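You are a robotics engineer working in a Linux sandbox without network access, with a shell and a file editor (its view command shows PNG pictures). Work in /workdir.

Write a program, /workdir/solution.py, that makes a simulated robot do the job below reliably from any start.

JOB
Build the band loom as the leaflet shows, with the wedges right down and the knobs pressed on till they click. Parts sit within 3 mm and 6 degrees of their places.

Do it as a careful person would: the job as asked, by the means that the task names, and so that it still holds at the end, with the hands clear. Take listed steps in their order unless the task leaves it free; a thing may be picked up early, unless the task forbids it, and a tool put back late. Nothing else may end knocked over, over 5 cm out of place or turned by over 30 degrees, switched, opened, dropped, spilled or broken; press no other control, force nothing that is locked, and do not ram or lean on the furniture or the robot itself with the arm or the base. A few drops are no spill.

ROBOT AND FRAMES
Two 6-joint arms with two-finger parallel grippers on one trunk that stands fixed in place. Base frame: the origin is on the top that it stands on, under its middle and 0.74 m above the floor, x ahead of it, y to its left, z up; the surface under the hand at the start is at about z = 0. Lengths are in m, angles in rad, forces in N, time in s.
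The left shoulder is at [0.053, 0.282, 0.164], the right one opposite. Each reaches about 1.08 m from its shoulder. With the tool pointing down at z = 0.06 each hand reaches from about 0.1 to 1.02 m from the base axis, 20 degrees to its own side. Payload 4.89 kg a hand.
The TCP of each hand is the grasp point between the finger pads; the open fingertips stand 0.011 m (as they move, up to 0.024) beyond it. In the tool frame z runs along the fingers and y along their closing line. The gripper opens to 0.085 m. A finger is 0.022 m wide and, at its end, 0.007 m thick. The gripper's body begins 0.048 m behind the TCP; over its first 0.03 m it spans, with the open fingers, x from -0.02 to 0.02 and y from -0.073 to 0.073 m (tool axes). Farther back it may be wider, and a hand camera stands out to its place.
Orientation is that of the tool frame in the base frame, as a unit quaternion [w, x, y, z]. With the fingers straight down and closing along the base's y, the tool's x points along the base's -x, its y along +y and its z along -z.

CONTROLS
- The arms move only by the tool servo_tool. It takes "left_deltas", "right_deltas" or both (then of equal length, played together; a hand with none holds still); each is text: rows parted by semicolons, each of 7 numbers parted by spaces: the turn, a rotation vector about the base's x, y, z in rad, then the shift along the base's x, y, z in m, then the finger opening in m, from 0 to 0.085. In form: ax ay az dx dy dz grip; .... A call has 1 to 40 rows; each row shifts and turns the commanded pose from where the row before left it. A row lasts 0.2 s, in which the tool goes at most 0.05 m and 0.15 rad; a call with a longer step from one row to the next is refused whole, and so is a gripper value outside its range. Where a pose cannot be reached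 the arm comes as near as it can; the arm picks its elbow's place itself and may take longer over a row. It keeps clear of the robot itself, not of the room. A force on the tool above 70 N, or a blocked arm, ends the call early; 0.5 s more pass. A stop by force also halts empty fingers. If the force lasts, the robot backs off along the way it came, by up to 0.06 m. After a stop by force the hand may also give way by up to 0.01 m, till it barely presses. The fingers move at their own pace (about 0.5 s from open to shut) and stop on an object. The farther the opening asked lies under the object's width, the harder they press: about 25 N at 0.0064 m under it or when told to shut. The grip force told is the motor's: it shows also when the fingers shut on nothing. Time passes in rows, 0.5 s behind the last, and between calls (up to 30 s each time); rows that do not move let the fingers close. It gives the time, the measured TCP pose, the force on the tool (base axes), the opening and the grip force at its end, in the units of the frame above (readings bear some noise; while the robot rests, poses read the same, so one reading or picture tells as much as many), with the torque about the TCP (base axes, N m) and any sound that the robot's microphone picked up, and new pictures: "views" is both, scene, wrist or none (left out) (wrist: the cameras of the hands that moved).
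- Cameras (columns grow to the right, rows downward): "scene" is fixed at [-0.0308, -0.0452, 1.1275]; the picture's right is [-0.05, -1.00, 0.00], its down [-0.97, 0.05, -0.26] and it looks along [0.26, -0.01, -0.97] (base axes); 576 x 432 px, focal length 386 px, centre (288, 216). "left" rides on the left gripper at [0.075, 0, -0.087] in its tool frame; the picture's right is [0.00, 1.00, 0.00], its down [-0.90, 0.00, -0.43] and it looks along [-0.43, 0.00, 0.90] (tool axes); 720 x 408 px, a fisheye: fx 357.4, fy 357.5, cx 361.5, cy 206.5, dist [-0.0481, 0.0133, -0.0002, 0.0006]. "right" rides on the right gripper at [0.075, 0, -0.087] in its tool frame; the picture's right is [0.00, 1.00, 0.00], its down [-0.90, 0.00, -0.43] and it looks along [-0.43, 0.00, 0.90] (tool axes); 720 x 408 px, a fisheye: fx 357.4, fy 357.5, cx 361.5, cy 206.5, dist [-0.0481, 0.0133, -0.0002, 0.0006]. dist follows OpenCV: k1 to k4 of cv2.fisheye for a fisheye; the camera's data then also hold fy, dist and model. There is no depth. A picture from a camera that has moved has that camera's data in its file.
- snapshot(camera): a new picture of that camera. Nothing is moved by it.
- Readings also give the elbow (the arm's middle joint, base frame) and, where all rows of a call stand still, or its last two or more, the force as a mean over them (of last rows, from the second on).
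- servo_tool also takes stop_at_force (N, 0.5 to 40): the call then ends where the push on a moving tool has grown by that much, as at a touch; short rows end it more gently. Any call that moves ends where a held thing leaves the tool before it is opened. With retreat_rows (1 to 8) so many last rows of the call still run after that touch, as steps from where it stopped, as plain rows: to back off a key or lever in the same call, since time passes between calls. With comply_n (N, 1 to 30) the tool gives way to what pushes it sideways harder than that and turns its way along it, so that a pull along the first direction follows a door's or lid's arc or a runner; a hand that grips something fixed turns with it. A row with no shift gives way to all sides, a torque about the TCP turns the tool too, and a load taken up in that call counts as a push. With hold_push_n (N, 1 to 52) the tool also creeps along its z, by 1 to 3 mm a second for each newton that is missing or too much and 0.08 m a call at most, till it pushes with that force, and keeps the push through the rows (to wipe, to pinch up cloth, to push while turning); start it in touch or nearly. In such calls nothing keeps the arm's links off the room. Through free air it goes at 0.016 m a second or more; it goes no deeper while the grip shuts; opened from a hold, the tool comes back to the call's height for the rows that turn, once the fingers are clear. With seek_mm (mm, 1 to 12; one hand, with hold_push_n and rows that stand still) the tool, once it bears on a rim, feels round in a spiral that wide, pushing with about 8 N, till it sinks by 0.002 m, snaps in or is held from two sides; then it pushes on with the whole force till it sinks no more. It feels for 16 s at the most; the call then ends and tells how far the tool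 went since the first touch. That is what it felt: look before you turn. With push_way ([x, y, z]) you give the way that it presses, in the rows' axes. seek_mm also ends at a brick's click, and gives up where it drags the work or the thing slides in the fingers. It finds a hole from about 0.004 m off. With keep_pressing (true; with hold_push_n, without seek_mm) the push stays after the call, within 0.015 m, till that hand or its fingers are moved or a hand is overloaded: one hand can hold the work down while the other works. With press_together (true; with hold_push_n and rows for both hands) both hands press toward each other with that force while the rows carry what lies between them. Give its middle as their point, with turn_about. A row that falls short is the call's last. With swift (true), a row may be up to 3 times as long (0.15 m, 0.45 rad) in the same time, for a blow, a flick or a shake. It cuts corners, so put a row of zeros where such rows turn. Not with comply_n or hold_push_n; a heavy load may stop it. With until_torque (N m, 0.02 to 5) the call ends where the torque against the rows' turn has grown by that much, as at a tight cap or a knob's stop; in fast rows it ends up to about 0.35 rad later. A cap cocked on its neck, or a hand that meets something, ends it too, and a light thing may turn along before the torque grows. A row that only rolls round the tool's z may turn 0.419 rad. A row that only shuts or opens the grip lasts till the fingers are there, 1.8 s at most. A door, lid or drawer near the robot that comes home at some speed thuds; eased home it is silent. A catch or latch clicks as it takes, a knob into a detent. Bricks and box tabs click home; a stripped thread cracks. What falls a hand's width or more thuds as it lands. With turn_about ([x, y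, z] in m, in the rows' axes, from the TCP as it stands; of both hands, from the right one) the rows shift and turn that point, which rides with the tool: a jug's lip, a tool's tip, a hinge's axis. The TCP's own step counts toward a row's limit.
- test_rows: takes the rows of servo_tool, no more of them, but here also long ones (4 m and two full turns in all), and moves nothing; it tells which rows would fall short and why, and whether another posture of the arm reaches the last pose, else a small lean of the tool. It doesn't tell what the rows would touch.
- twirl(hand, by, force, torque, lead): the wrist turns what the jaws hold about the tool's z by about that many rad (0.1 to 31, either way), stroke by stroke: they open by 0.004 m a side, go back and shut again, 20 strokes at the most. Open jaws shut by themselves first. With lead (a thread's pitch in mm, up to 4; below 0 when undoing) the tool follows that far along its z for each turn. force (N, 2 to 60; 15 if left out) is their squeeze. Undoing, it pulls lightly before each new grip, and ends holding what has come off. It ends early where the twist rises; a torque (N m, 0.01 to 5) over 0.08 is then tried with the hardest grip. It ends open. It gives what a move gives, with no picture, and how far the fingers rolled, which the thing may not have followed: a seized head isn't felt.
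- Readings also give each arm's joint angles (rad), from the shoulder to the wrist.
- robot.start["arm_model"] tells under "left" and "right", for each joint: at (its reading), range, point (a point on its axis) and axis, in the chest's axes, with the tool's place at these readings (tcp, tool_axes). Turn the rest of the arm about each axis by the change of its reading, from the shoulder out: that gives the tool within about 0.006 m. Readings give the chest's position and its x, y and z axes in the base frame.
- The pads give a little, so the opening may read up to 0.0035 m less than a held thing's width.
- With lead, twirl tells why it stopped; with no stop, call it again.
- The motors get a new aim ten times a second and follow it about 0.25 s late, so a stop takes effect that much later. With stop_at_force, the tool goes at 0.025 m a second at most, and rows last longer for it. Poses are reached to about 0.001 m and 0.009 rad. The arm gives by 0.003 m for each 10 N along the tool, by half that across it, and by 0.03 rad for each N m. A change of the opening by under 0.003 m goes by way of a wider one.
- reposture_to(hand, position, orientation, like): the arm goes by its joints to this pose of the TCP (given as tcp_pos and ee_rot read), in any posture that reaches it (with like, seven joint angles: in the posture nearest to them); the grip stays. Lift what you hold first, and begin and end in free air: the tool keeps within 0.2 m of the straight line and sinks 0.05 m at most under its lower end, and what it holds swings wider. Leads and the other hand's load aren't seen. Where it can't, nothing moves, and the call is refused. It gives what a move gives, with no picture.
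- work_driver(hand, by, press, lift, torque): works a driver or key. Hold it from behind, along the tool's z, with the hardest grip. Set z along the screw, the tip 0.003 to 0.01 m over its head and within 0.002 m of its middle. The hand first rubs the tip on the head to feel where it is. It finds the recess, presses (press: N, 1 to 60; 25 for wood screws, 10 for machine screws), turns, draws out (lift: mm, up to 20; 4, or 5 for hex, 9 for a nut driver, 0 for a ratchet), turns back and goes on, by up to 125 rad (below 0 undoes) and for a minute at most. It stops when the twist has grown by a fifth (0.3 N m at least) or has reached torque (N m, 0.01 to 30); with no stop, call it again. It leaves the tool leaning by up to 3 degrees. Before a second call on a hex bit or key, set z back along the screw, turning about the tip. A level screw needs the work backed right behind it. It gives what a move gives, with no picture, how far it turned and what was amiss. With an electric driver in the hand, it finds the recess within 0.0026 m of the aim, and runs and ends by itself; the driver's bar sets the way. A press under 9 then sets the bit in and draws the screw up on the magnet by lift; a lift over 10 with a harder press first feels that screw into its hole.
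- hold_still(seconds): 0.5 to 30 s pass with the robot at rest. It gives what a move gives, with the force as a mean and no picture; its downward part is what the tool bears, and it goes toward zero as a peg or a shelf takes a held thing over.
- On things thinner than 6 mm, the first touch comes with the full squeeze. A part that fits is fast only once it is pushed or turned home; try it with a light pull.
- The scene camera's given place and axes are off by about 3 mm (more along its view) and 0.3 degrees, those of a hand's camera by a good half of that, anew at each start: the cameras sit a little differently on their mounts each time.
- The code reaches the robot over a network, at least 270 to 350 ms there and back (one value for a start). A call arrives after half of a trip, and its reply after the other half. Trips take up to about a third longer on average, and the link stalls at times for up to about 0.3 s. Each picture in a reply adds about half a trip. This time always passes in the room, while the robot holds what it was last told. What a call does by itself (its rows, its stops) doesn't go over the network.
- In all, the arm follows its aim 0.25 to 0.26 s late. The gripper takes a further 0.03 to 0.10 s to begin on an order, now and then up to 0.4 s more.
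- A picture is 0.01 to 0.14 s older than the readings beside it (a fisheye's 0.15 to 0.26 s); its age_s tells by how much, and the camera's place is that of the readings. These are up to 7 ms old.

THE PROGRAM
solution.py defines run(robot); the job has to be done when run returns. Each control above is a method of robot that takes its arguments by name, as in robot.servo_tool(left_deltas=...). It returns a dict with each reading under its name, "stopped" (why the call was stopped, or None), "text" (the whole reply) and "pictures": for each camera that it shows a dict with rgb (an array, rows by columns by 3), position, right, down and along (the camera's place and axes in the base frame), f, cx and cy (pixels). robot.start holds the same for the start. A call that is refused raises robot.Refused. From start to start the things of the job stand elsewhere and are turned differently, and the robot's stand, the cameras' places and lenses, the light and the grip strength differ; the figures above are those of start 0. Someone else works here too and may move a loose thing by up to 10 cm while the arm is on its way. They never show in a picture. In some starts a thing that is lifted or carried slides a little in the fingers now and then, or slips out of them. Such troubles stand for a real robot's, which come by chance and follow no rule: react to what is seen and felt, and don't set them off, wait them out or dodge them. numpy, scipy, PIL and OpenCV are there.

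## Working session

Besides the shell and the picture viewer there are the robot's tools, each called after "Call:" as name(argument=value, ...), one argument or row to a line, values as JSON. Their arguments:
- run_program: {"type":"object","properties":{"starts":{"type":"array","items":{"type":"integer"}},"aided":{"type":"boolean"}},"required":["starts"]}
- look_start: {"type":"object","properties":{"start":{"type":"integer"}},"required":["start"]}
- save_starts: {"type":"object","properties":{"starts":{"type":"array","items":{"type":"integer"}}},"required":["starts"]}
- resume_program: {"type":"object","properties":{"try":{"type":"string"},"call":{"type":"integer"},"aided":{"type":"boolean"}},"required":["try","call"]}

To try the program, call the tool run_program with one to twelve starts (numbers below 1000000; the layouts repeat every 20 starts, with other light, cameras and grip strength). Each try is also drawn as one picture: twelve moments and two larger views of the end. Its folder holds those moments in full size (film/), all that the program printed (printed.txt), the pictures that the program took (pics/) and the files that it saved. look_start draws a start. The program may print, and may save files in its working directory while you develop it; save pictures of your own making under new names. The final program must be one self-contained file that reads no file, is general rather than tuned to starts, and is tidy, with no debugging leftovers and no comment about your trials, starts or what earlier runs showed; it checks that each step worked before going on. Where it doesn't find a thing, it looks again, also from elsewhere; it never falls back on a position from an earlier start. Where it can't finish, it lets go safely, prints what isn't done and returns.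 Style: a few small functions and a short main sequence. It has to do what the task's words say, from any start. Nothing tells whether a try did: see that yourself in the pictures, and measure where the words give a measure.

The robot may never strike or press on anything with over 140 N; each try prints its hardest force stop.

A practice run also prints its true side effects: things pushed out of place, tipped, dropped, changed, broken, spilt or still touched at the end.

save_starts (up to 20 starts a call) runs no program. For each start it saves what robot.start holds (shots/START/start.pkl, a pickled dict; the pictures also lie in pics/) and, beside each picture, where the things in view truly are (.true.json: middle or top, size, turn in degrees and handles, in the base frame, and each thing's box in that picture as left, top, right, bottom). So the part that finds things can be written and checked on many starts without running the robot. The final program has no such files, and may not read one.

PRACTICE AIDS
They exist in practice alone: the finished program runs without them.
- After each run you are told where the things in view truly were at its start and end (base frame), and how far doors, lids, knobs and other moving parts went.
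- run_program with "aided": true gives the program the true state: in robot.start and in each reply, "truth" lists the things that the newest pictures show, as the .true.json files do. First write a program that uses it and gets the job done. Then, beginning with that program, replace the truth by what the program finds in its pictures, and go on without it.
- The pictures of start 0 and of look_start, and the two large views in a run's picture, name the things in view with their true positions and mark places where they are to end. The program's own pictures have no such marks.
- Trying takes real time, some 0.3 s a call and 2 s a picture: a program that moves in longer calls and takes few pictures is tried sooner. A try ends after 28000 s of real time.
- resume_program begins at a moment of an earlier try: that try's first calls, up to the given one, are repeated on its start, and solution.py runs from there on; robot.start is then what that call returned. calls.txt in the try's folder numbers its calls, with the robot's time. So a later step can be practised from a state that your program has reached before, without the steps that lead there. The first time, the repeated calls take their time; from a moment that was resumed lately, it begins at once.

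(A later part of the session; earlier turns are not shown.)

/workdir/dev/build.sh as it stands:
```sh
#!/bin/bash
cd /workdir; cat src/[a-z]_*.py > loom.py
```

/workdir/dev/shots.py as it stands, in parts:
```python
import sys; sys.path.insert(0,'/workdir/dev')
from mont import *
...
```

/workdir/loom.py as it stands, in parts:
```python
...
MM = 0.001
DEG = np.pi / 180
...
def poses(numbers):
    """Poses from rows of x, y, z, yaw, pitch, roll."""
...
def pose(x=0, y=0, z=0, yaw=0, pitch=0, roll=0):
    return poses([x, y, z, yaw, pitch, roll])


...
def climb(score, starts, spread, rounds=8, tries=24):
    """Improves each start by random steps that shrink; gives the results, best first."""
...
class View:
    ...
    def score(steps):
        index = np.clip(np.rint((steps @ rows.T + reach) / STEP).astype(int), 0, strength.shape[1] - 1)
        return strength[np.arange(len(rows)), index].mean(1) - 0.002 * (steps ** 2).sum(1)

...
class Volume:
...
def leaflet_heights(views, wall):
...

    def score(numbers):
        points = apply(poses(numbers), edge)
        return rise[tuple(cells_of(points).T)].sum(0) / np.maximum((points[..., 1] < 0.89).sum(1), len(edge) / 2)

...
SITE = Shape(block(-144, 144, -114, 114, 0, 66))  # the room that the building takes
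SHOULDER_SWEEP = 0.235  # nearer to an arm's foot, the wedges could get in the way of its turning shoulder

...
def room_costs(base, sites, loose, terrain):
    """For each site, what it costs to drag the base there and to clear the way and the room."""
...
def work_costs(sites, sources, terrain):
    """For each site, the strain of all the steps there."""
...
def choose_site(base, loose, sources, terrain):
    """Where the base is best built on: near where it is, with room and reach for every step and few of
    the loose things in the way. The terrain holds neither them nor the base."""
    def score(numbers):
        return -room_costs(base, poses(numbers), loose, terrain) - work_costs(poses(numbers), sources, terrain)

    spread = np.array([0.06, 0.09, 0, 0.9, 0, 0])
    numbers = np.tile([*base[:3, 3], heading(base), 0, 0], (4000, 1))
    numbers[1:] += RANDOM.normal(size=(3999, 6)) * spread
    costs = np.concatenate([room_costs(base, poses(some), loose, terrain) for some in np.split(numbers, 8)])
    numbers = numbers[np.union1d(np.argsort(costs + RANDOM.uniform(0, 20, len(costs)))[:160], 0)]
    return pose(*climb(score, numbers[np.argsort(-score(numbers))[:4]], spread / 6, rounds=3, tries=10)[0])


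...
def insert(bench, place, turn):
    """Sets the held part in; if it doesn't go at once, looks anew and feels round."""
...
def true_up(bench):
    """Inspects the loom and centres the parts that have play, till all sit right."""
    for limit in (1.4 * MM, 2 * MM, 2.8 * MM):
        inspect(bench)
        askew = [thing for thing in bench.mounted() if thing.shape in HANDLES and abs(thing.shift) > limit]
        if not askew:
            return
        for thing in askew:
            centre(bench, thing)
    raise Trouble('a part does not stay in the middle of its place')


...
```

```bash
cd /workdir; sed -n '/^def climb/,/^$/p' src/*.py; sed -n '/^def poses/,/^$/p' src/*.py; python - <<'E'
import sys; sys.path.insert(0,'/workdir/dev'); from sub import *
sub('src/g_plan.py','''SHOULDER_SWEEP = 0.235''','''DRIFTS = [pose(x * 6 * MM, y * 4 * MM, 0, x * y * 2.5 * DEG) for x in (-1, 1) for y in (-1, 1)]  # of the base meanwhile
SHOULDER_SWEEP = 0.235''')
sub('src/g_plan.py','''    def score(numbers):
        return -room_costs(base, poses(numbers), loose, terrain) - work_costs(poses(numbers), sources, terrain)
''','''    def score(numbers, drifts=DRIFTS):
        sites = poses(numbers)
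        work = work_costs((sites[:, None] @ drifts).reshape(-1, 4, 4), sources, terrain)
        return -room_costs(base, sites, loose, terrain) - work.reshape(len(sites), -1).mean(1)
''')
sub('src/g_plan.py','''    return pose(*climb(score, numbers[np.argsort(-score(numbers))[:4]], spread / 6''','''    numbers = numbers[np.argsort(-score(numbers, [pose()]))[:24]]
    return pose(*climb(score, numbers[np.argsort(-score(numbers))[:4]], spread / 6''')
E
bash dev/build.sh; awk 'length>120' loom.py; export OMP_NUM_THREADS=1; nproc; (python dev/t_plan.py 538 0 1 2 3 4 5 6 7 8 9 > /tmp/a.txt 2>&1 &  python dev/t_plan.py 568 10 11 12 13 14 15 16 17 18 19 > /tmp/b.txt 2>&1; wait); cat /tmp/a.txt /tmp/b.txt
```

```text
def climb(score, starts, spread, rounds=8, tries=24):
    """Improves each start by random steps that shrink; gives the results, best first."""
    best = np.array(starts, float)
    for shrink in 0.68 ** np.arange(rounds):
        steps = RANDOM.normal(size=(len(best), tries, best.shape[1])) * spread * shrink
        steps[:, 0] = 0
        trial = best[:, None] + steps
        scores = score(trial.reshape(-1, best.shape[1])).reshape(len(best), tries)
        best = trial[np.arange(len(best)), scores.argmax(1)]
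    return best[np.argsort(-scores.max(1))]

def poses(numbers):
    """Poses from rows of x, y, z, yaw, pitch, roll."""
    numbers = np.asarray(numbers, float)
    rows = numbers.reshape(-1, 6)
    T = np.tile(np.eye(4), (len(rows), 1, 1))
    T[:, :3, :3] = Rotation.from_euler('ZYX', rows[:, 3:]).as_matrix()
    T[:, :3, 3] = rows[:, :3]
    return T.reshape(numbers.shape[:-1] + (4, 4))

1
Still running in the background as job /tmp/bash_jobs.1000/9671669927b5 (pid 4144).
```

```bash
cd /workdir; sleep 30; cat /tmp/a.txt /tmp/b.txt
```

```text
538 L18 w322 site 66,-34,6 Lba Rkn/44^31* Lsi^9 Rkn/45^40* Lsi^38 Lwe^83 Lwe^84 Lwe/19^85 Lwe^83 Lbe^96 Lbe^109 Rkn^85 Lkn^82 Lhe/19^112 Lsh/20^42* Rsh^146 Rkn Lkn Lsh Lhe <The loom is built.> | 199 calls 1890 rows 56s
0 L0 w360 site -10,34,0 Rba Rsi^9 Lsi^16 Lwe^85 Lwe^84 Lwe^86 Lwe^85 Rbe/20^89 Rbe/20^86 Rkn^28* Rkn/45^72 Lkn^28* Lkn/45^28* Lkn^106 Lhe^110 Rsh/19^27* Rsh^144 Rkn Rkn Rsh Rhe <The loom is built.> | 200 calls 1672 rows 62s
1 L1 w341 site -26,3,0 Rba Rsi^9 Lsi^12 Lwe^84 Lwe^84 Lwe^85 Lwe^85 Rbe^89 Rbe^109 Rkn/44^75 Rkn^28* Lkn/45^72 Lhe^111 Rsh^108 Rkn Rkn Lsh Lhe <The loom is built.> | 176 calls 1490 rows 52s
2 L2 w395 site 25,47,0 Rba Lsi^40 Rsi^9 Lwe^83 Lwe^84 Lwe^84 Lwe/19^84 Rbe^94 Rbe^108 Rkn/44^76 Lkn/45^65* Lkn^83 Lhe^112 Rsh^144 Lkn Rkn Lsh Lhe <The loom is built.> | 181 calls 1645 rows 53s
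3 L3 w351 site 34,-43,-13 Rba Lkn/45^30* Rsi^39 Lsi^11 Lwe^84 Lwe^84 Lwe^87 Lwe/20^107 Rbe^85 Rbe^109 Lkn^75 Lkn/45^81* Lkn^74 Lhe^109 Rsh^112 Lkn Lkn Rsh Rhe <The loom is built.> | 187 calls 1629 rows 56s
4 L4 w365 site 0,0,0 Rkn/45^91* Rsi^12 Lsi^10 Lwe^84 Lwe^84 Lwe/20^84 Lwe/45^84 Rbe^109 Rbe^89 Rkn^72 Lkn/44^87 Lhe/20^109 Rsh/40[NEAR own shuttle 83 (83) at 4/112 z33]^105 Rkn Rkn Lsh Lhe <The loom is built.> | 169 calls 1346 rows 50s
5 L5 w350 site 89,-10,0 Rba Rsi^25 Rsi[NEAR other side 92 (205) at 52/84 z105]^40 Lwe^85 Lwe^84 Lwe^84 Lwe^105 Rbe^87 Rbe/20^108 Rkn/44^72 Rkn/45^70 Lhe^110 Rsh^104 Lkn Rkn Rsh Rhe <The loom is built.> | 171 calls 1494 rows 47s
6 L6 w351 site 0,0,0 Rsi^11 Rsi^10 Lwe^82 Lwe^84 Lwe^84 Lwe^104 Rbe^89 Rbe/19^105 Rkn^38* Rkn/44^72 Lkn^82* Lkn/45^34* Lkn^106 Lhe^109 Rsh^145 Rkn Rkn Rsh Rhe <The loom is built.> | 186 calls 1605 rows 54s
7 L7 w325 site -40,-12,-7 Lba Rsi^10 Lsi/19[NEAR own side 97 (98) at 4/64 z76]^43 Lwe^82 Lwe^84 Lwe^85 Lwe^106 Lbe^88 Lbe^107 Rkn/45^72 Rkn^27* Lkn/45^70 Lhe^110 Rsh/40[NEAR own shuttle 89 (89) at 4/76 z36]^27* Rsh^146 Rkn Rkn Lsh Lhe <The loom is built.> | 186 calls 1563 rows 52s
8 L8 w241 site -34,85,89 Rba Rkn/44^47* Rsi/19^9 Rsi/20^24 Rwe^83 Rwe^83 Rwe^83 Rwe/20^85 Rbe/20^108 Rbe^87 Rkn^74 Rkn/45^70 Rhe^111 Rsh^104 Rkn Rkn Rsh Rhe <The loom is built.> | 174 calls 1508 rows 42s
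9 L9 w324 site 3,19,22 Lba Lsi^9 Rsi^9 Lwe^82 Lwe^82 Lwe^84 Lwe^86 Rbe/19^88 Rbe/19^109 Rkn/45^81 Rkn^27* Rkn/45^107 Lhe^111 Rsh^104 Lkn Lkn Rsh Rhe <The loom is built.> | 179 calls 1595 rows 43s
568 L8 w288 site 31,96,87 Rkn/44^75* Lkn/45^43* Rba Rsi/20^9 Rsi/20^18 Rwe^88 Rwe^83 Rwe^87 Rwe^83 Rbe^86 Rbe/20^106 Rkn^72 Rkn^104 Rhe^110 Rsh^104 Rkn Rkn Rsh Rhe <The loom is built.> | 185 calls 1607 rows 50s
10 L10 w363 site 0,0,0 Rkn/44^28* Rsi^39 Lsi^39 Lwe^83 Lwe^87 Lwe^86 Lwe^86 Rbe^93 Rbe^107 Rkn^86 Lkn/44^65* Lkn^85 Lhe/20[NEAR own heddle 88 (108) at 4/92 z128]^108 Rsh/19^45* Rsh^149 Lkn Rkn Lsh Lhe <The loom is built.> | 189 calls 1765 rows 56s
11 L11 w400 site 33,5,15 Lba Rkn/44^47* Rkn/45^45* Rsi^40 Lsi^74 Lwe^85 Lwe^87 Lwe^83 Lwe^86 Rbe/19^91 Rbe/19^108 Rkn^84 Rkn^105 Lhe^109 Rsh/20^41* Rsh^145 Rkn Lkn Lsh Rhe <The loom is built.> | 198 calls 1880 rows 57s
12 L12 w365 site 41,22,-7 Lba Rsi^40 Lsi/19^8 Lwe^84 Lwe^83 Lwe^85 Lwe^84 Lbe^87 Lbe^106 Rkn/45^27* Rkn^76 Lkn/45^37* Lkn^74 Lhe^111 Rsh^104 Lkn Rkn Rsh Lhe <The loom is built.> | 188 calls 1658 rows 56s
13 L13 w411 site 92,67,-12 Rba Rkn/45^85* Rsi^9 Lsi^9 Lwe^84 Lwe^86 Lwe^84 Lwe^83 Rbe/19^88 Rbe/19^107 Rkn/45^72 Lkn^27* Lkn/44^51* Lkn^75 Lhe^112 Rsh/40^27* Rsh^104 Lkn Rkn Rsh Rhe <The loom is built.> | 201 calls 1695 rows 62s
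14 L14 w250 site 71,62,-103 Rkn^28* Lsi^27* Rba Rkn^50* Rsi^24 Rsi^8 Rwe^82 Rwe^85 Rwe^84 Rwe/20^86 Rbe/20^86 Rbe/20^105* Rbe/20^108 Rkn/45^72 Rkn/45^106 Rhe^110 Rsh^108 Rkn Rkn Rsh Rhe <The loom is built.> | 201 calls 1726 rows 51s
15 L15 w357 site -18,-18,-1 Lba Rsi^9 Lsi^93 Lwe^82 Lwe^82 Lwe^84 Lwe^85 Rbe^89 Rbe^107 Rkn/45^80 Lkn^28* Lkn/44^74 Lhe^110 Rsh/20^28* Rsh^109 Rkn Rkn Lsh Lhe <The loom is built.> | 188 calls 1584 rows 52s
16 L16 w395 site 0,0,0 Rkn/45^82* Rkn/44^82* Lsi^8 Rsi^38 Lwe^83 Lwe^86 Lwe^83 Lwe^83 Lbe^92 Lbe^108 Rkn^73 Rkn^105 Lhe^112 Rsh/19^42* Rsh^145 Rkn Lkn Lsh Rhe <The loom is built.> | 190 calls 1844 rows 54s
17 L17 w305 site 0,0,0 Rkn/44^28* Lkn/45^53* Lsi^10 Lsi^40 Lwe^82 Lwe^84 Lwe^85 Lwe/20^84 Lbe^86 Lbe^86 Rkn^72 Lkn^104 Lhe^110 Lsh/19^44* Rsh^122 Rkn Rkn Lsh Lhe <The loom is built.> | 185 calls 1617 rows 53s
18 L18 w327 site 85,-34,0 Lba Rkn/44^33* Rkn/44^28* Lsi^41 Lsi^40 Lwe^83 Lwe^86 Lwe/19^83 Lwe^82 Lbe^94 Lbe^107 Lkn^85 Lkn^105 Lhe/19^109 Lsh/20^42* Rsh^146 Lkn Lkn Lsh Lhe <The loom is built.> | 195 calls 1687 rows 48s
19 L19 w335 site 2,29,23 Lba Lsi^10 Rsi^40 Lwe^82 Lwe^82 Lwe/19^108 Lwe/19^105 Rbe^85 Rbe^107 Lkn/45^82 Rkn^28* Rkn/44^109 Lhe/20^109 Rsh/20^27* Rsh^104 Lkn Lkn Rsh Rhe <The loom is built.> | 188 calls 1649 rows 42s
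```

```bash
cd /workdir; python - <<'E'
import sys; sys.path.insert(0,'/workdir/dev'); from sub import *
sub('src/j_job.py','for limit in (1.4 * MM, 2 * MM, 2.8 * MM):','for limit in (1.1 * MM, 1.6 * MM, 2.2 * MM, 2.8 * MM):')
E
bash dev/build.sh; awk 'length>120' loom.py; python dev/unused.py; cp loom.py solution.py; cp loom.py dev/final_v3.py; md5sum solution.py; pgrep -fa t_plan
```

```text
once: run
d8db8a08d429cdb85ec610a14ea7c28c  solution.py
```

Call:
run_program(
  starts=[334,324,327,328,338,320,321,322,323,325],
)

```text
start 334: the program ran to its end; ended at 826 s after 311 calls; force stops 0; side effects: none; picture: runs/038_start334/film.png
truly, at the start (base frame, m): loom base middle [0.27, -0.357, 0.016], turned -166.0 degrees; loom side middle [0.27, -0.201, 0.033], turned -96.0 degrees; loom side middle [0.419, -0.584, 0.033], turned 8.0 degrees; loom wedge middle [0.152, -0.117, 0.045], turned -88.0 degrees; loom wedge middle [0.201, -0.115, 0.045], turned -88.0 degrees; loom wedge middle [0.251, -0.113, 0.045], turned -88.0 degrees; loom wedge middle [0.301, -0.112, 0.045], turned -88.0 degrees; heddle middle [0.224, -0.045, 0.05], turned 2.0 degrees; loom beam middle [0.206, -0.58, 0.02], turned -87.0 degrees; loom beam middle [0.21, -0.635, 0.02], turned -87.0 degrees; stick shuttle middle [0.259, -0.786, 0.014], turned 26.0 degrees; beam knob middle [0.43, -0.336, 0.008], turned -72.0 degrees; beam knob middle [0.444, -0.411, 0.008], turned 50.0 degrees; yarn peg middle [0.37, 0.08, 0.058], turned -90.0 degrees; yarn peg middle [0.43, 0.08, 0.058], turned -90.0 degrees; yarn peg middle [0.31, 0.08, 0.058], turned -90.0 degrees
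truly, at the end (base frame, m): loom base middle [0.363, -0.352, 0.016], turned 84.0 degrees; loom side middle [0.372, -0.279, 0.033], turned -96.0 degrees; loom side middle [0.355, -0.424, 0.033], turned 84.0 degrees; loom wedge middle [0.319, -0.432, 0.049], turned -96.0 degrees; loom wedge middle [0.388, -0.439, 0.049], turned -96.0 degrees; loom wedge middle [0.406, -0.271, 0.049], turned -96.0 degrees; loom wedge middle [0.338, -0.264, 0.049], turned -96.0 degrees; heddle middle [0.363, -0.352, 0.082], turned 84.0 degrees; loom beam middle [0.273, -0.334, 0.052], turned 173.0 degrees; loom beam middle [0.456, -0.353, 0.052], turned 173.0 degrees; stick shuttle middle [0.425, -0.36, 0.061], turned 84.0 degrees; beam knob middle [0.283, -0.25, 0.052], turned -7.0 degrees; beam knob middle [0.465, -0.269, 0.052], turned -7.0 degrees; loom leaflet middle [0.6, -0.395, 0.133], turned -91.0 degrees; swift leaflet middle [0.609, 0.4, 0.133], turned -90.0 degrees; studded swift foot middle [0.32, 0.4, 0.017], turned -45.0 degrees
Trouble: the wedge is not where it was.
Trouble: the shuttle does not sit in its place.
The loom is built.

start 324: the program ran to its end; ended at 840 s after 311 calls; force stops 0; side effects: none; picture: runs/038_start324/film.png
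truly, at the start (base frame, m): loom base middle [0.285, 0.023, 0.016], turned -79.0 degrees; loom side middle [0.3, 0.212, 0.033], turned -89.0 degrees; loom side middle [0.325, -0.125, 0.033], turned -90.0 degrees; loom wedge middle [0.177, 0.306, 0.045], turned -102.0 degrees; loom wedge middle [0.226, 0.295, 0.045], turned -102.0 degrees; loom wedge middle [0.275, 0.285, 0.045], turned -102.0 degrees; loom wedge middle [0.324, 0.274, 0.045], turned -102.0 degrees; heddle middle [0.265, 0.358, 0.05], turned -12.0 degrees; loom beam middle [0.328, -0.183, 0.02], turned -96.0 degrees; loom beam middle [0.322, -0.238, 0.02], turned -96.0 degrees; stick shuttle middle [0.227, -0.397, 0.014], turned -168.0 degrees; beam knob middle [0.417, 0.145, 0.008], turned 180.0 degrees; beam knob middle [0.419, -0.029, 0.008], turned -98.0 degrees; loom leaflet middle [0.584, 0.07, 0.133], turned -91.0 degrees; yarn peg middle [0.43, 0.48, 0.058], turned -90.0 degrees; yarn peg middle [0.37, 0.48, 0.058], turned -90.0 degrees
truly, at the end (base frame, m): loom base middle [0.281, 0.037, 0.016], turned -80.0 degrees; loom side middle [0.269, 0.11, 0.033], turned -80.0 degrees; loom side middle [0.294, -0.034, 0.033], turned -79.0 degrees; loom wedge middle [0.263, -0.052, 0.049], turned -79.0 degrees; loom wedge middle [0.33, -0.04, 0.049], turned -80.0 degrees; loom wedge middle [0.233, 0.115, 0.049], turned -80.0 degrees; loom wedge middle [0.301, 0.126, 0.049], turned -80.0 degrees; heddle middle [0.281, 0.039, 0.082], turned -80.0 degrees; loom beam middle [0.192, 0.014, 0.052], turned 11.0 degrees; loom beam middle [0.374, 0.046, 0.052], turned 11.0 degrees; stick shuttle middle [0.221, 0.026, 0.061], turned 100.0 degrees; beam knob middle [0.208, -0.069, 0.052], turned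 -169.0 degrees; beam knob middle [0.389, -0.038, 0.052], turned -169.0 degrees; yarn peg middle [0.43, 0.48, 0.058], turned -90.0 degrees; yarn peg middle [0.37, 0.48, 0.058], turned -90.0 degrees; yarn peg middle [0.31, 0.48, 0.058], turned -90.0 degrees
Trouble: the side does not sit in its place.
The loom is built.

start 327: the program ran to its end; ended at 896 s after 322 calls; force stops 0; side effects: none; picture: runs/038_start327/film.png
truly, at the start (base frame, m): loom base middle [0.306, 0.079, 0.016], turned -95.0 degrees; loom side middle [0.152, 0.271, 0.033], turned 173.0 degrees; loom side middle [0.195, -0.097, 0.033], turned -107.0 degrees; loom wedge middle [0.291, 0.258, 0.045], turned -81.0 degrees; loom wedge middle [0.341, 0.266, 0.045], turned -81.0 degrees; loom wedge middle [0.39, 0.274, 0.045], turned -81.0 degrees; loom wedge middle [0.439, 0.282, 0.045], turned -81.0 degrees; heddle middle [0.354, 0.339, 0.05], turned 9.0 degrees; loom beam middle [0.26, -0.193, 0.02], turned -99.0 degrees; loom beam middle [0.251, -0.248, 0.02], turned -99.0 degrees; stick shuttle middle [0.205, -0.373, 0.014], turned -14.0 degrees; beam knob middle [0.432, 0.12, 0.008], turned 24.0 degrees; beam knob middle [0.394, -0.069, 0.008], turned 73.0 degrees; yarn peg middle [0.43, 0.48, 0.058], turned -90.0 degrees; yarn peg middle [0.37, 0.48, 0.058], turned -90.0 degrees; axle post middle [0.43, 0.54, 0.059], turned -90.0 degrees
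truly, at the end (base frame, m): loom base middle [0.268, 0.077, 0.016], turned -100.0 degrees; loom side middle [0.28, 0.149, 0.033], turned -100.0 degrees; loom side middle [0.256, 0.005, 0.033], turned -99.0 degrees; loom wedge middle [0.221, -0.001, 0.049], turned -99.0 degrees; loom wedge middle [0.316, 0.154, 0.049], turned -99.0 degrees; loom wedge middle [0.249, 0.166, 0.049], turned -100.0 degrees; loom wedge middle [0.288, -0.012, 0.049], turned -99.0 degrees; heddle middle [0.268, 0.076, 0.082], turned 81.0 degrees; loom beam middle [0.358, 0.054, 0.052], turned -9.0 degrees; loom beam middle [0.176, 0.084, 0.052], turned -10.0 degrees; stick shuttle middle [0.207, 0.086, 0.061], turned 81.0 degrees; beam knob middle [0.162, 0.001, 0.052], turned 170.0 degrees; beam knob middle [0.344, -0.029, 0.052], turned 171.0 degrees; yarn peg middle [0.43, 0.48, 0.058], turned -90.0 degrees; yarn peg middle [0.37, 0.48, 0.058], turned -90.0 degrees; yarn peg middle [0.31, 0.48, 0.058], turned -90.0 degrees
Trouble: the knob does not sit in its place.
Trouble: the knob is not where it was.
The loom is built.

start 328: the program ran to its end; ended at 860 s after 304 calls; force stops 0; side effects: none; picture: runs/038_start328/film.png
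truly, at the start (base frame, m): loom base middle [0.295, -0.258, 0.016], turned -89.0 degrees; loom side middle [0.119, -0.23, 0.033], turned 37.0 degrees; loom side middle [0.294, -0.418, 0.033], turned 94.0 degrees; loom wedge middle [0.234, -0.01, 0.045], turned -87.0 degrees; loom wedge middle [0.284, -0.007, 0.045], turned -87.0 degrees; loom wedge middle [0.334, -0.004, 0.045], turned -87.0 degrees; loom wedge middle [0.383, -0.001, 0.045], turned -87.0 degrees; heddle middle [0.305, 0.064, 0.05], turned 3.0 degrees; loom beam middle [0.309, -0.48, 0.02], turned -94.0 degrees; loom beam middle [0.305, -0.535, 0.02], turned -94.0 degrees; stick shuttle middle [0.454, -0.661, 0.014], turned 173.0 degrees; beam knob middle [0.436, -0.134, 0.008], turned -168.0 degrees; beam knob middle [0.421, -0.248, 0.008], turned -70.0 degrees; wedge holder middle [0.306, 0.032, 0.014], turned -87.0 degrees; yarn peg middle [0.37, 0.18, 0.058], turned -90.0 degrees; yarn peg middle [0.43, 0.18, 0.058], turned -90.0 degrees
truly, at the end (base frame, m): loom base middle [0.312, -0.206, 0.016], turned -17.0 degrees; loom side middle [0.243, -0.184, 0.033], turned -18.0 degrees; loom side middle [0.382, -0.227, 0.033], turned 163.0 degrees; loom wedge middle [0.242, -0.148, 0.049], turned -17.0 degrees; loom wedge middle [0.222, -0.213, 0.049], turned -18.0 degrees; loom wedge middle [0.383, -0.263, 0.049], turned -17.0 degrees; loom wedge middle [0.403, -0.199, 0.049], turned -17.0 degrees; heddle middle [0.313, -0.206, 0.082], turned -17.0 degrees; loom beam middle [0.349, -0.121, 0.052], turned 73.0 degrees; loom beam middle [0.292, -0.296, 0.052], turned 73.0 degrees; stick shuttle middle [0.294, -0.264, 0.061], turned 163.0 degrees; beam knob middle [0.374, -0.32, 0.052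], turned 73.0 degrees; beam knob middle [0.43, -0.145, 0.052], turned -107.0 degrees; axle post middle [0.43, 0.24, 0.059], turned -90.0 degrees; yarn peg middle [0.43, 0.18, 0.058], turned -90.0 degrees; yarn peg middle [0.37, 0.18, 0.058], turned -90.0 degrees
Trouble: the shuttle does not sit in its place.
The loom is built.

start 338: the program ran to its end; ended at 828 s after 292 calls; force stops 0; side effects: none; picture: runs/038_start338/film.png
truly, at the start (base frame, m): loom base middle [0.21, 0.129, 0.016], turned 179.0 degrees; loom side middle [0.277, 0.253, 0.033], turned -89.0 degrees; loom side middle [0.2, -0.007, 0.033], turned 93.0 degrees; loom wedge middle [0.253, 0.315, 0.045], turned -63.0 degrees; loom wedge middle [0.298, 0.337, 0.045], turned -63.0 degrees; loom wedge middle [0.343, 0.36, 0.045], turned -63.0 degrees; loom wedge middle [0.387, 0.382, 0.045], turned -63.0 degrees; heddle middle [0.289, 0.411, 0.05], turned 27.0 degrees; loom beam middle [0.241, -0.122, 0.02], turned -87.0 degrees; loom beam middle [0.243, -0.177, 0.02], turned -87.0 degrees; stick shuttle middle [0.313, -0.349, 0.014], turned 158.0 degrees; beam knob middle [0.452, 0.13, 0.008], turned -56.0 degrees; beam knob middle [0.437, -0.007, 0.008], turned 168.0 degrees; yarn peg middle [0.43, 0.53, 0.058], turned -90.0 degrees; loom leaflet middle [0.604, 0.203, 0.133], turned -87.0 degrees; axle post middle [0.43, 0.59, 0.059], turned -90.0 degrees
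truly, at the end (base frame, m): loom base middle [0.273, 0.094, 0.016], turned -178.0 degrees; loom side middle [0.346, 0.097, 0.033], turned -177.0 degrees; loom side middle [0.2, 0.09, 0.033], turned 3.0 degrees; loom wedge middle [0.19, 0.057, 0.049], turned 2.0 degrees; loom wedge middle [0.359, 0.063, 0.049], turned 3.0 degrees; loom wedge middle [0.188, 0.124, 0.049], turned 3.0 degrees; loom wedge middle [0.356, 0.131, 0.049], turned 2.0 degrees; heddle middle [0.273, 0.094, 0.082], turned 3.0 degrees; loom beam middle [0.269, 0.001, 0.052], turned -88.0 degrees; loom beam middle [0.262, 0.185, 0.052], turned -87.0 degrees; stick shuttle middle [0.27, 0.156, 0.061], turned 3.0 degrees; beam knob middle [0.177, 0.181, 0.052], turned 93.0 degrees; beam knob middle [0.184, -0.002, 0.052], turned -88.0 degrees; yarn peg middle [0.43, 0.53, 0.058], turned -90.0 degrees; yarn peg middle [0.37, 0.53, 0.058], turned -90.0 degrees; loom leaflet middle [0.604, 0.203, 0.133], turned -87.0 degrees
Trouble: the wedge does not sit in its place.
The loom is built.

start 320: the program ran to its end; ended at 731 s after 277 calls; force stops 0; side effects: none; picture: runs/038_start320/film.png
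truly, at the start (base frame, m): loom base middle [0.29, -0.06, 0.016], turned -102.0 degrees; loom side middle [0.296, 0.104, 0.033], turned -99.0 degrees; loom side middle [0.335, -0.229, 0.033], turned -88.0 degrees; loom wedge middle [0.159, 0.182, 0.045], turned -83.0 degrees; loom wedge middle [0.208, 0.188, 0.045], turned -83.0 degrees; loom wedge middle [0.258, 0.194, 0.045], turned -83.0 degrees; loom wedge middle [0.308, 0.2, 0.045], turned -83.0 degrees; heddle middle [0.225, 0.26, 0.05], turned 7.0 degrees; loom beam middle [0.318, -0.287, 0.02], turned -89.0 degrees; loom beam middle [0.319, -0.342, 0.02], turned -89.0 degrees; stick shuttle middle [0.269, -0.504, 0.014], turned 4.0 degrees; beam knob middle [0.441, 0.007, 0.008], turned -9.0 degrees; beam knob middle [0.463, -0.137, 0.008], turned -81.0 degrees; loom leaflet middle [0.599, -0.07, 0.133], turned -90.0 degrees; yarn peg middle [0.43, 0.38, 0.058], turned -90.0 degrees; yarn peg middle [0.37, 0.38, 0.058], turned -90.0 degrees
truly, at the end (base frame, m): loom base middle [0.269, -0.024, 0.016], turned -104.0 degrees; loom side middle [0.287, 0.047, 0.033], turned -103.0 degrees; loom side middle [0.251, -0.094, 0.033], turned -103.0 degrees; loom wedge middle [0.282, -0.113, 0.049], turned -105.0 degrees; loom wedge middle [0.216, -0.097, 0.049], turned -103.0 degrees; loom wedge middle [0.322, 0.05, 0.049], turned -104.0 degrees; loom wedge middle [0.256, 0.066, 0.049], turned -104.0 degrees; heddle middle [0.269, -0.023, 0.082], turned 76.0 degrees; loom beam middle [0.356, -0.052, 0.052], turned -15.0 degrees; loom beam middle [0.177, -0.009, 0.052], turned -15.0 degrees; stick shuttle middle [0.209, -0.008, 0.061], turned -104.0 degrees; beam knob middle [0.156, -0.091, 0.052],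 turned -15.0 degrees; beam knob middle [0.335, -0.134, 0.052], turned 165.0 degrees; yarn peg middle [0.43, 0.38, 0.058], turned -90.0 degrees; yarn peg middle [0.37, 0.38, 0.058], turned -90.0 degrees; yarn peg middle [0.31, 0.38, 0.058], turned -90.0 degrees
Trouble: the shuttle does not sit in its place.
The loom is built.

start 321: the program ran to its end; ended at 700 s after 267 calls; force stops 0; side effects: none; picture: runs/038_start321/film.png
truly, at the start (base frame, m): loom base middle [0.301, 0.045, 0.016], turned -95.0 degrees; loom side middle [0.283, 0.209, 0.033], turned -82.0 degrees; loom side middle [0.338, -0.13, 0.033], turned -90.0 degrees; loom wedge middle [0.283, 0.289, 0.045], turned -72.0 degrees; loom wedge middle [0.331, 0.305, 0.045], turned -72.0 degrees; loom wedge middle [0.378, 0.32, 0.045], turned -72.0 degrees; loom wedge middle [0.426, 0.335, 0.045], turned -72.0 degrees; heddle middle [0.333, 0.379, 0.05], turned 18.0 degrees; loom beam middle [0.378, -0.217, 0.02], turned -109.0 degrees; loom beam middle [0.359, -0.269, 0.02], turned -109.0 degrees; stick shuttle middle [0.35, -0.322, 0.023], turned -19.0 degrees; beam knob middle [0.427, 0.048, 0.008], turned 115.0 degrees; beam knob middle [0.45, -0.024, 0.008], turned -94.0 degrees; loom leaflet middle [0.605, 0.064, 0.133], turned -89.0 degrees; yarn peg middle [0.43, 0.48, 0.058], turned -90.0 degrees; axle post middle [0.43, 0.54, 0.059], turned -90.0 degrees
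truly, at the end (base frame, m): loom base middle [0.285, 0.044, 0.016], turned -93.0 degrees; loom side middle [0.287, 0.117, 0.033], turned -93.0 degrees; loom side middle [0.281, -0.029, 0.033], turned -92.0 degrees; loom wedge middle [0.247, -0.039, 0.049], turned -92.0 degrees; loom wedge middle [0.254, 0.13, 0.049], turned -93.0 degrees; loom wedge middle [0.322, 0.127, 0.049], turned -93.0 degrees; loom wedge middle [0.314, -0.042, 0.049], turned -93.0 degrees; heddle middle [0.284, 0.044, 0.082], turned 87.0 degrees; loom beam middle [0.376, 0.032, 0.052], turned -2.0 degrees; loom beam middle [0.192, 0.042, 0.052], turned -3.0 degrees; stick shuttle middle [0.222, 0.048, 0.061], turned -92.0 degrees; beam knob middle [0.188, -0.043, 0.052], turned 177.0 degrees; beam knob middle [0.372, -0.053, 0.052], turned -2.0 degrees; yarn peg middle [0.43, 0.48, 0.058], turned -90.0 degrees; yarn peg middle [0.37, 0.48, 0.058], turned -90.0 degrees; yarn peg middle [0.31, 0.48, 0.058], turned -90.0 degrees
The loom is built.

start 322: the program ran to its end; ended at 856 s after 310 calls; force stops 0; side effects: none; picture: runs/038_start322/film.png
truly, at the start (base frame, m): loom base middle [0.241, -0.026, 0.016], turned -172.0 degrees; loom side middle [0.252, 0.135, 0.033], turned -87.0 degrees; loom side middle [0.225, -0.163, 0.033], turned -97.0 degrees; loom wedge middle [0.223, 0.242, 0.045], turned -105.0 degrees; loom wedge middle [0.271, 0.23, 0.045], turned -105.0 degrees; loom wedge middle [0.32, 0.217, 0.045], turned -105.0 degrees; loom wedge middle [0.368, 0.204, 0.045], turned -105.0 degrees; heddle middle [0.313, 0.291, 0.05], turned -15.0 degrees; loom beam middle [0.346, -0.245, 0.02], turned -90.0 degrees; loom beam middle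 [0.346, -0.3, 0.02], turned -90.0 degrees; stick shuttle middle [0.339, -0.45, 0.014], turned 19.0 degrees; beam knob middle [0.433, 0.076, 0.008], turned -81.0 degrees; beam knob middle [0.425, -0.127, 0.008], turned 177.0 degrees; loom leaflet middle [0.604, -0.045, 0.133], turned -86.0 degrees; yarn peg middle [0.43, 0.43, 0.058], turned -90.0 degrees; yarn peg middle [0.37, 0.43, 0.058], turned -90.0 degrees
truly, at the end (base frame, m): loom base middle [0.249, -0.008, 0.016], turned 176.0 degrees; loom side middle [0.322, -0.015, 0.033], turned -4.0 degrees; loom side middle [0.177, -0.003, 0.033], turned 176.0 degrees; loom wedge middle [0.163, -0.036, 0.049], turned 175.0 degrees; loom wedge middle [0.33, -0.049, 0.049], turned 175.0 degrees; loom wedge middle [0.168, 0.032, 0.049], turned 176.0 degrees; loom wedge middle [0.336, 0.019, 0.049], turned 175.0 degrees; heddle middle [0.25, -0.009, 0.082], turned -5.0 degrees; loom beam middle [0.235, -0.1, 0.052], turned -95.0 degrees; loom beam middle [0.248, 0.084, 0.052], turned -95.0 degrees; stick shuttle middle [0.254, 0.053, 0.061], turned -5.0 degrees; beam knob middle [0.164, 0.091, 0.052], turned -95.0 degrees; beam knob middle [0.151, -0.093, 0.052], turned -95.0 degrees; yarn peg middle [0.43, 0.43, 0.058], turned -90.0 degrees; yarn peg middle [0.37, 0.43, 0.058], turned -90.0 degrees; yarn peg middle [0.31, 0.43, 0.058], turned -90.0 degrees
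Trouble: the wedge does not sit in its place.
The loom is built.

start 323: the program ran to its end; ended at 779 s after 291 calls; force stops 0; side effects: none; picture: runs/038_start323/film.png
truly, at the start (base frame, m): loom base middle [0.193, 0.031, 0.016], turned 112.0 degrees; loom side middle [0.325, 0.185, 0.033], turned -90.0 degrees; loom side middle [0.315, -0.138, 0.033], turned -87.0 degrees; loom wedge middle [0.223, 0.233, 0.045], turned -90.0 degrees; loom wedge middle [0.273, 0.233, 0.045], turned -90.0 degrees; loom wedge middle [0.323, 0.233, 0.045], turned -90.0 degrees; loom wedge middle [0.373, 0.234, 0.045], turned -90.0 degrees; heddle middle [0.297, 0.303, 0.05], turned 0.0 degrees; loom beam middle [0.316, -0.223, 0.02], turned -70.0 degrees; loom beam middle [0.335, -0.275, 0.02], turned -70.0 degrees; stick shuttle middle [0.361, -0.322, 0.023], turned 20.0 degrees; beam knob middle [0.365, 0.082, 0.008], turned -108.0 degrees; beam knob middle [0.343, 0.0, 0.008], turned 99.0 degrees; loom leaflet middle [0.602, 0.064, 0.133], turned -90.0 degrees; yarn peg middle [0.43, 0.48, 0.058], turned -90.0 degrees; yarn peg middle [0.37, 0.48, 0.058], turned -90.0 degrees
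truly, at the end (base frame, m): loom base middle [0.23, 0.007, 0.016], turned 101.0 degrees; loom side middle [0.216, 0.078, 0.033], turned -78.0 degrees; loom side middle [0.244, -0.065, 0.033], turned -78.0 degrees; loom wedge middle [0.213, -0.083, 0.049], turned -78.0 degrees; loom wedge middle [0.28, -0.069, 0.049], turned -78.0 degrees; loom wedge middle [0.248, 0.096, 0.049], turned -78.0 degrees; loom wedge middle [0.181, 0.083, 0.049], turned -79.0 degrees; heddle middle [0.23, 0.007, 0.082], turned -79.0 degrees; loom beam middle [0.319, 0.033, 0.052], turned -169.0 degrees; loom beam middle [0.138, -0.005, 0.052], turned -169.0 degrees; stick shuttle middle [0.29, 0.02, 0.061], turned 101.0 degrees; beam knob middle [0.122, 0.078, 0.052], turned 11.0 degrees; beam knob middle [0.302, 0.117, 0.052], turned 11.0 degrees; yarn peg middle [0.43, 0.48, 0.058], turned -90.0 degrees; yarn peg middle [0.37, 0.48, 0.058], turned -90.0 degrees; yarn peg middle [0.31, 0.48, 0.058], turned -90.0 degrees
The loom is built.

start 325: the program ran to its end; ended at 775 s after 277 calls; force stops 0; side effects: none; picture: runs/038_start325/film.png
truly, at the start (base frame, m): loom base middle [0.183, -0.042, 0.016], turned 7.0 degrees; loom side middle [0.246, 0.103, 0.033], turned 89.0 degrees; loom side middle [0.394, -0.17, 0.033], turned -86.0 degrees; loom wedge middle [0.23, 0.21, 0.045], turned -68.0 degrees; loom wedge middle [0.276, 0.229, 0.045], turned -68.0 degrees; loom wedge middle [0.323, 0.247, 0.045], turned -68.0 degrees; loom wedge middle [0.369, 0.265, 0.045], turned -68.0 degrees; heddle middle [0.274, 0.303, 0.05], turned 22.0 degrees; loom beam middle [0.288, -0.246, 0.02], turned -86.0 degrees; loom beam middle [0.291, -0.301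, 0.02], turned -86.0 degrees; stick shuttle middle [0.477, -0.364, 0.014], turned 29.0 degrees; beam knob middle [0.428, 0.076, 0.008], turned -74.0 degrees; beam knob middle [0.464, -0.098, 0.008], turned -106.0 degrees; loom leaflet middle [0.613, 0.096, 0.133], turned -91.0 degrees; yarn peg middle [0.43, 0.43, 0.058], turned -90.0 degrees; yarn peg middle [0.37, 0.43, 0.058], turned -90.0 degrees
truly, at the end (base frame, m): loom base middle [0.268, -0.046, 0.016], turned 8.0 degrees; loom side middle [0.195, -0.055, 0.033], turned 8.0 degrees; loom side middle [0.34, -0.036, 0.033], turned -171.0 degrees; loom wedge middle [0.189, -0.091, 0.049], turned 8.0 degrees; loom wedge middle [0.356, -0.068, 0.049], turned 9.0 degrees; loom wedge middle [0.18, -0.024, 0.049], turned 8.0 degrees; loom wedge middle [0.346, -0.001, 0.049], turned 8.0 degrees; heddle middle [0.268, -0.046, 0.082], turned 8.0 degrees; loom beam middle [0.287, -0.136, 0.052], turned 98.0 degrees; loom beam middle [0.261, 0.046, 0.052], turned 97.0 degrees; stick shuttle middle [0.277, -0.107, 0.061], turned 8.0 degrees; beam knob middle [0.346, 0.057, 0.052], turned 97.0 degrees; beam knob middle [0.371, -0.125, 0.052], turned -82.0 degrees; yarn peg middle [0.43, 0.43, 0.058], turned -90.0 degrees; yarn peg middle [0.37, 0.43, 0.058], turned -90.0 degrees; yarn peg middle [0.31, 0.43, 0.058], turned -90.0 degrees
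Trouble: the knob is not where it was.
The loom is built.
```

```bash
cd /workdir; cat dev/t_end.py | head -30; python dev/t_end.py <<'E'
334 363 -352 84, 372 -279 -96, 355 -424 84, 319 -432 -96, 388 -439 -96, 406 -271 -96, 338 -264 -96, 363 -352 84, 273 -334 173, 456 -353 173, 425 -360 84, 283 -250 -7, 465 -269 -7
324 281 37 -80, 269 110 -80, 294 -34 -79, 263 -52 -79, 330 -40 -80, 233 115 -80, 301 126 -80, 281 39 -80, 192 14 11, 374 46 11, 221 26 100, 208 -69 -169, 389 -38 -169
327 268 77 -100, 280 149 -100, 256 5 -99, 221 -1 -99, 316 154 -99, 249 166 -100, 288 -12 -99, 268 76 81, 358 54 -9, 176 84 -10, 207 86 81, 162 1 170, 344 -29 171
328 312 -206 -17, 243 -184 -18, 382 -227 163, 242 -148 -17, 222 -213 -18, 383 -263 -17, 403 -199 -17, 313 -206 -17, 349 -121 73, 292 -296 73, 294 -264 163, 374 -320 73, 430 -145 -107
338 273 94 -178, 346 97 -177, 200 90 3, 190 57 2, 359 63 3, 188 124 3, 356 131 2, 273 94 3, 269 1 -88, 262 185 -87, 270 156 3, 177 181 93, 184 -2 -88
320 269 -24 -104, 287 47 -103, 251 -94 -103, 282 -113 -105, 216 -97 -103, 322 50 -104, 256 66 -104, 269 -23 76, 356 -52 -15, 177 -9 -15, 209 -8 -104, 156 -91 -15, 335 -134 165
321 285 44 -93, 287 117 -93, 281 -29 -92, 247 -39 -92, 254 130 -93, 322 127 -93, 314 -42 -93, 284 44 87, 376 32 -2, 192 42 -3, 222 48 -92, 188 -43 177, 372 -53 -2
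322 249 -8 176, 322 -15 -4, 177 -3 176, 163 -36 175, 330 -49 175, 168 32 176, 336 19 175, 250 -9 -5, 235 -100 -95, 248 84 -95, 254 53 -5, 164 91 -95, 151 -93 -95
323 230 7 101, 216 78 -78, 244 -65 -78, 213 -83 -78, 280 -69 -78, 248 96 -78, 181 83 -79, 230 7 -79, 319 33 -169, 138 -5 -169, 290 20 101, 122 78 11, 302 117 11
325 268 -46 8, 195 -55 8, 340 -36 -171, 189 -91 8, 356 -68 9, 180 -24 8, 346 -1 8, 268 -46 8, 287 -136 98, 261 46 97, 277 -107 8, 346 57 97, 371 -125 -82
E
ls runs/038_start320; cat runs/038_start320/printed.txt; sed -n '1,6p' runs/038_start320/calls.txt | cut -c1-250; ls runs/038_start320/pics | tail -5
```

```text
"""stdin lines: start, then x y yaw (mm, deg) of base, 2 sides, 4 wedges, heddle, 2 beams, shuttle, 2 knobs (heights are checked by eye)"""
import sys,numpy as np
H=dict(side=[(x,0) for x in(-72.6,72.6)],wedge=[(x,y) for x in(-84,84) for y in(-34,34)],heddle=[(0,0)],beam=[(8,-92),(8,92)],shuttle=[(0,-62)],knob=[(92.7,-92),(92.7,92)])
N='side side wedge wedge wedge wedge heddle beam beam shuttle knob knob'.split()
for l in sys.stdin:
    s,*v=l.replace(',',' ').split(); A=np.array(v,float).reshape(13,3); best=None
    for yaw in A[0,2]+np.linspace(-.5,.5,11):
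        c,n=np.cos(np.radians(yaw)),np.sin(np.radians(yaw)); P=(A[1:,:2]-A[0,:2])@[[c,-n],[n,c]]
        e=np.array([np.linalg.norm(np.array(H[k])-p,axis=1).min() for k,p in zip(N,P)])
        if best is None or (e[:6]**2).sum()<(best[:6]**2).sum(): best=e
    a=[abs((y-A[0,2]-90*(k in('beam','knob'))+90)%180-90) for k,y in zip(N,A[1:,2])]
    print(s,'worst %.1f mm (%s), %d deg'%(best.max(),N[best.argmax()],max(a)))
334 worst 1.3 mm (side), 1 deg
324 worst 2.0 mm (heddle), 1 deg
327 worst 1.2 mm (shuttle), 1 deg
328 worst 2.3 mm (knob), 1 deg
338 worst 1.2 mm (knob), 1 deg
320 worst 2.3 mm (knob), 1 deg
321 worst 2.1 mm (beam), 1 deg
322 worst 1.7 mm (knob), 1 deg
323 worst 2.4 mm (knob), 1 deg
325 worst 2.5 mm (beam), 1 deg
calls.txt
film
film.png
pics
printed.txt
solution.py
Trouble: the shuttle does not sit in its place.
The loom is built.
1 3.1 s servo_tool
2 5.8 s servo_tool
3 12.9 s servo_tool
4 13.2 s snapshot
5 16.7 s servo_tool
6 17.0 s snapshot
316_right.png
319_right.json
319_right.png
321_right.json
321_right.png
```

```bash
cd /workdir; ls runs/038_start320/pics/*.png | wc -l; ls runs/038_start320/pics/*.png | sed 's/.*\///' | tr '\n' ' '; ls dev
```

```text
78
000_left.png 000_right.png 000_scene.png 006_right.png 008_right.png 011_right.png 013_right.png 018_right.png 020_right.png 023_right.png 028_left.png 032_left.png 035_left.png 037_left.png 040_left.png 043_left.png 046_left.png 049_left.png 053_right.png 056_right.png 059_right.png 062_right.png 070_right.png 072_right.png 080_right.png 083_right.png 088_right.png 091_left.png 098_left.png 102_left.png 107_left.png 109_left.png 115_left.png 120_left.png 123_left.png 128_left.png 134_left.png 136_left.png 142_left.png 148_left.png 150_left.png 156_left.png 161_left.png 166_right.png 171_right.png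 177_right.png 179_right.png 185_right.png 192_right.png 195_right.png 200_right.png 203_right.png 208_right.png 215_right.png 219_left.png 229_left.png 234_left.png 237_left.png 242_left.png 249_left.png 251_left.png 257_left.png 262_left.png 266_right.png 272_right.png 280_right.png 282_right.png 284_right.png 286_right.png 288_right.png 292_right.png 294_right.png 296_right.png 299_right.png 308_right.png 316_right.png 319_right.png 321_right.png __pycache__
bench_drop.py
brief.py
build.sh
cal0.pkl
cases.pkl
data.py
final_v1.py
final_v2.py
final_v3.py
geo.py
hooks.py
lib0.py
lib1.py
memw.py
mk.sh
mkd.sh
mkresume.py
mont.py
refs.pkl
shots.py
sub.py
t_back.py
t_cases.py
t_catch.py
t_cen.py
t_clear.py
t_col.py
t_dims.py
t_drop.py
t_end.py
t_find.py
t_hand.py
t_inhand.py
t_inhand2.py
t_ins.py
t_lay.py
t_leaf.py
t_loomz.py
t_miss.py
t_moved.py
t_overlay.py
t_plan.py
t_reach.py
t_rel.py
t_seen.py
t_shut.py
t_side.py
t_site.py
t_sits.py
t_slide.py
t_stub.py
t_survey.py
t_sweep.py
t_tum2.py
t_tum3.py
t_tumble.py
t_wall.py
t_yarn.py
tmp_h.py
tmp_l.py
tmp_m.py
tmp_r.py
tmp_w.py
unused.py
viz.py
```

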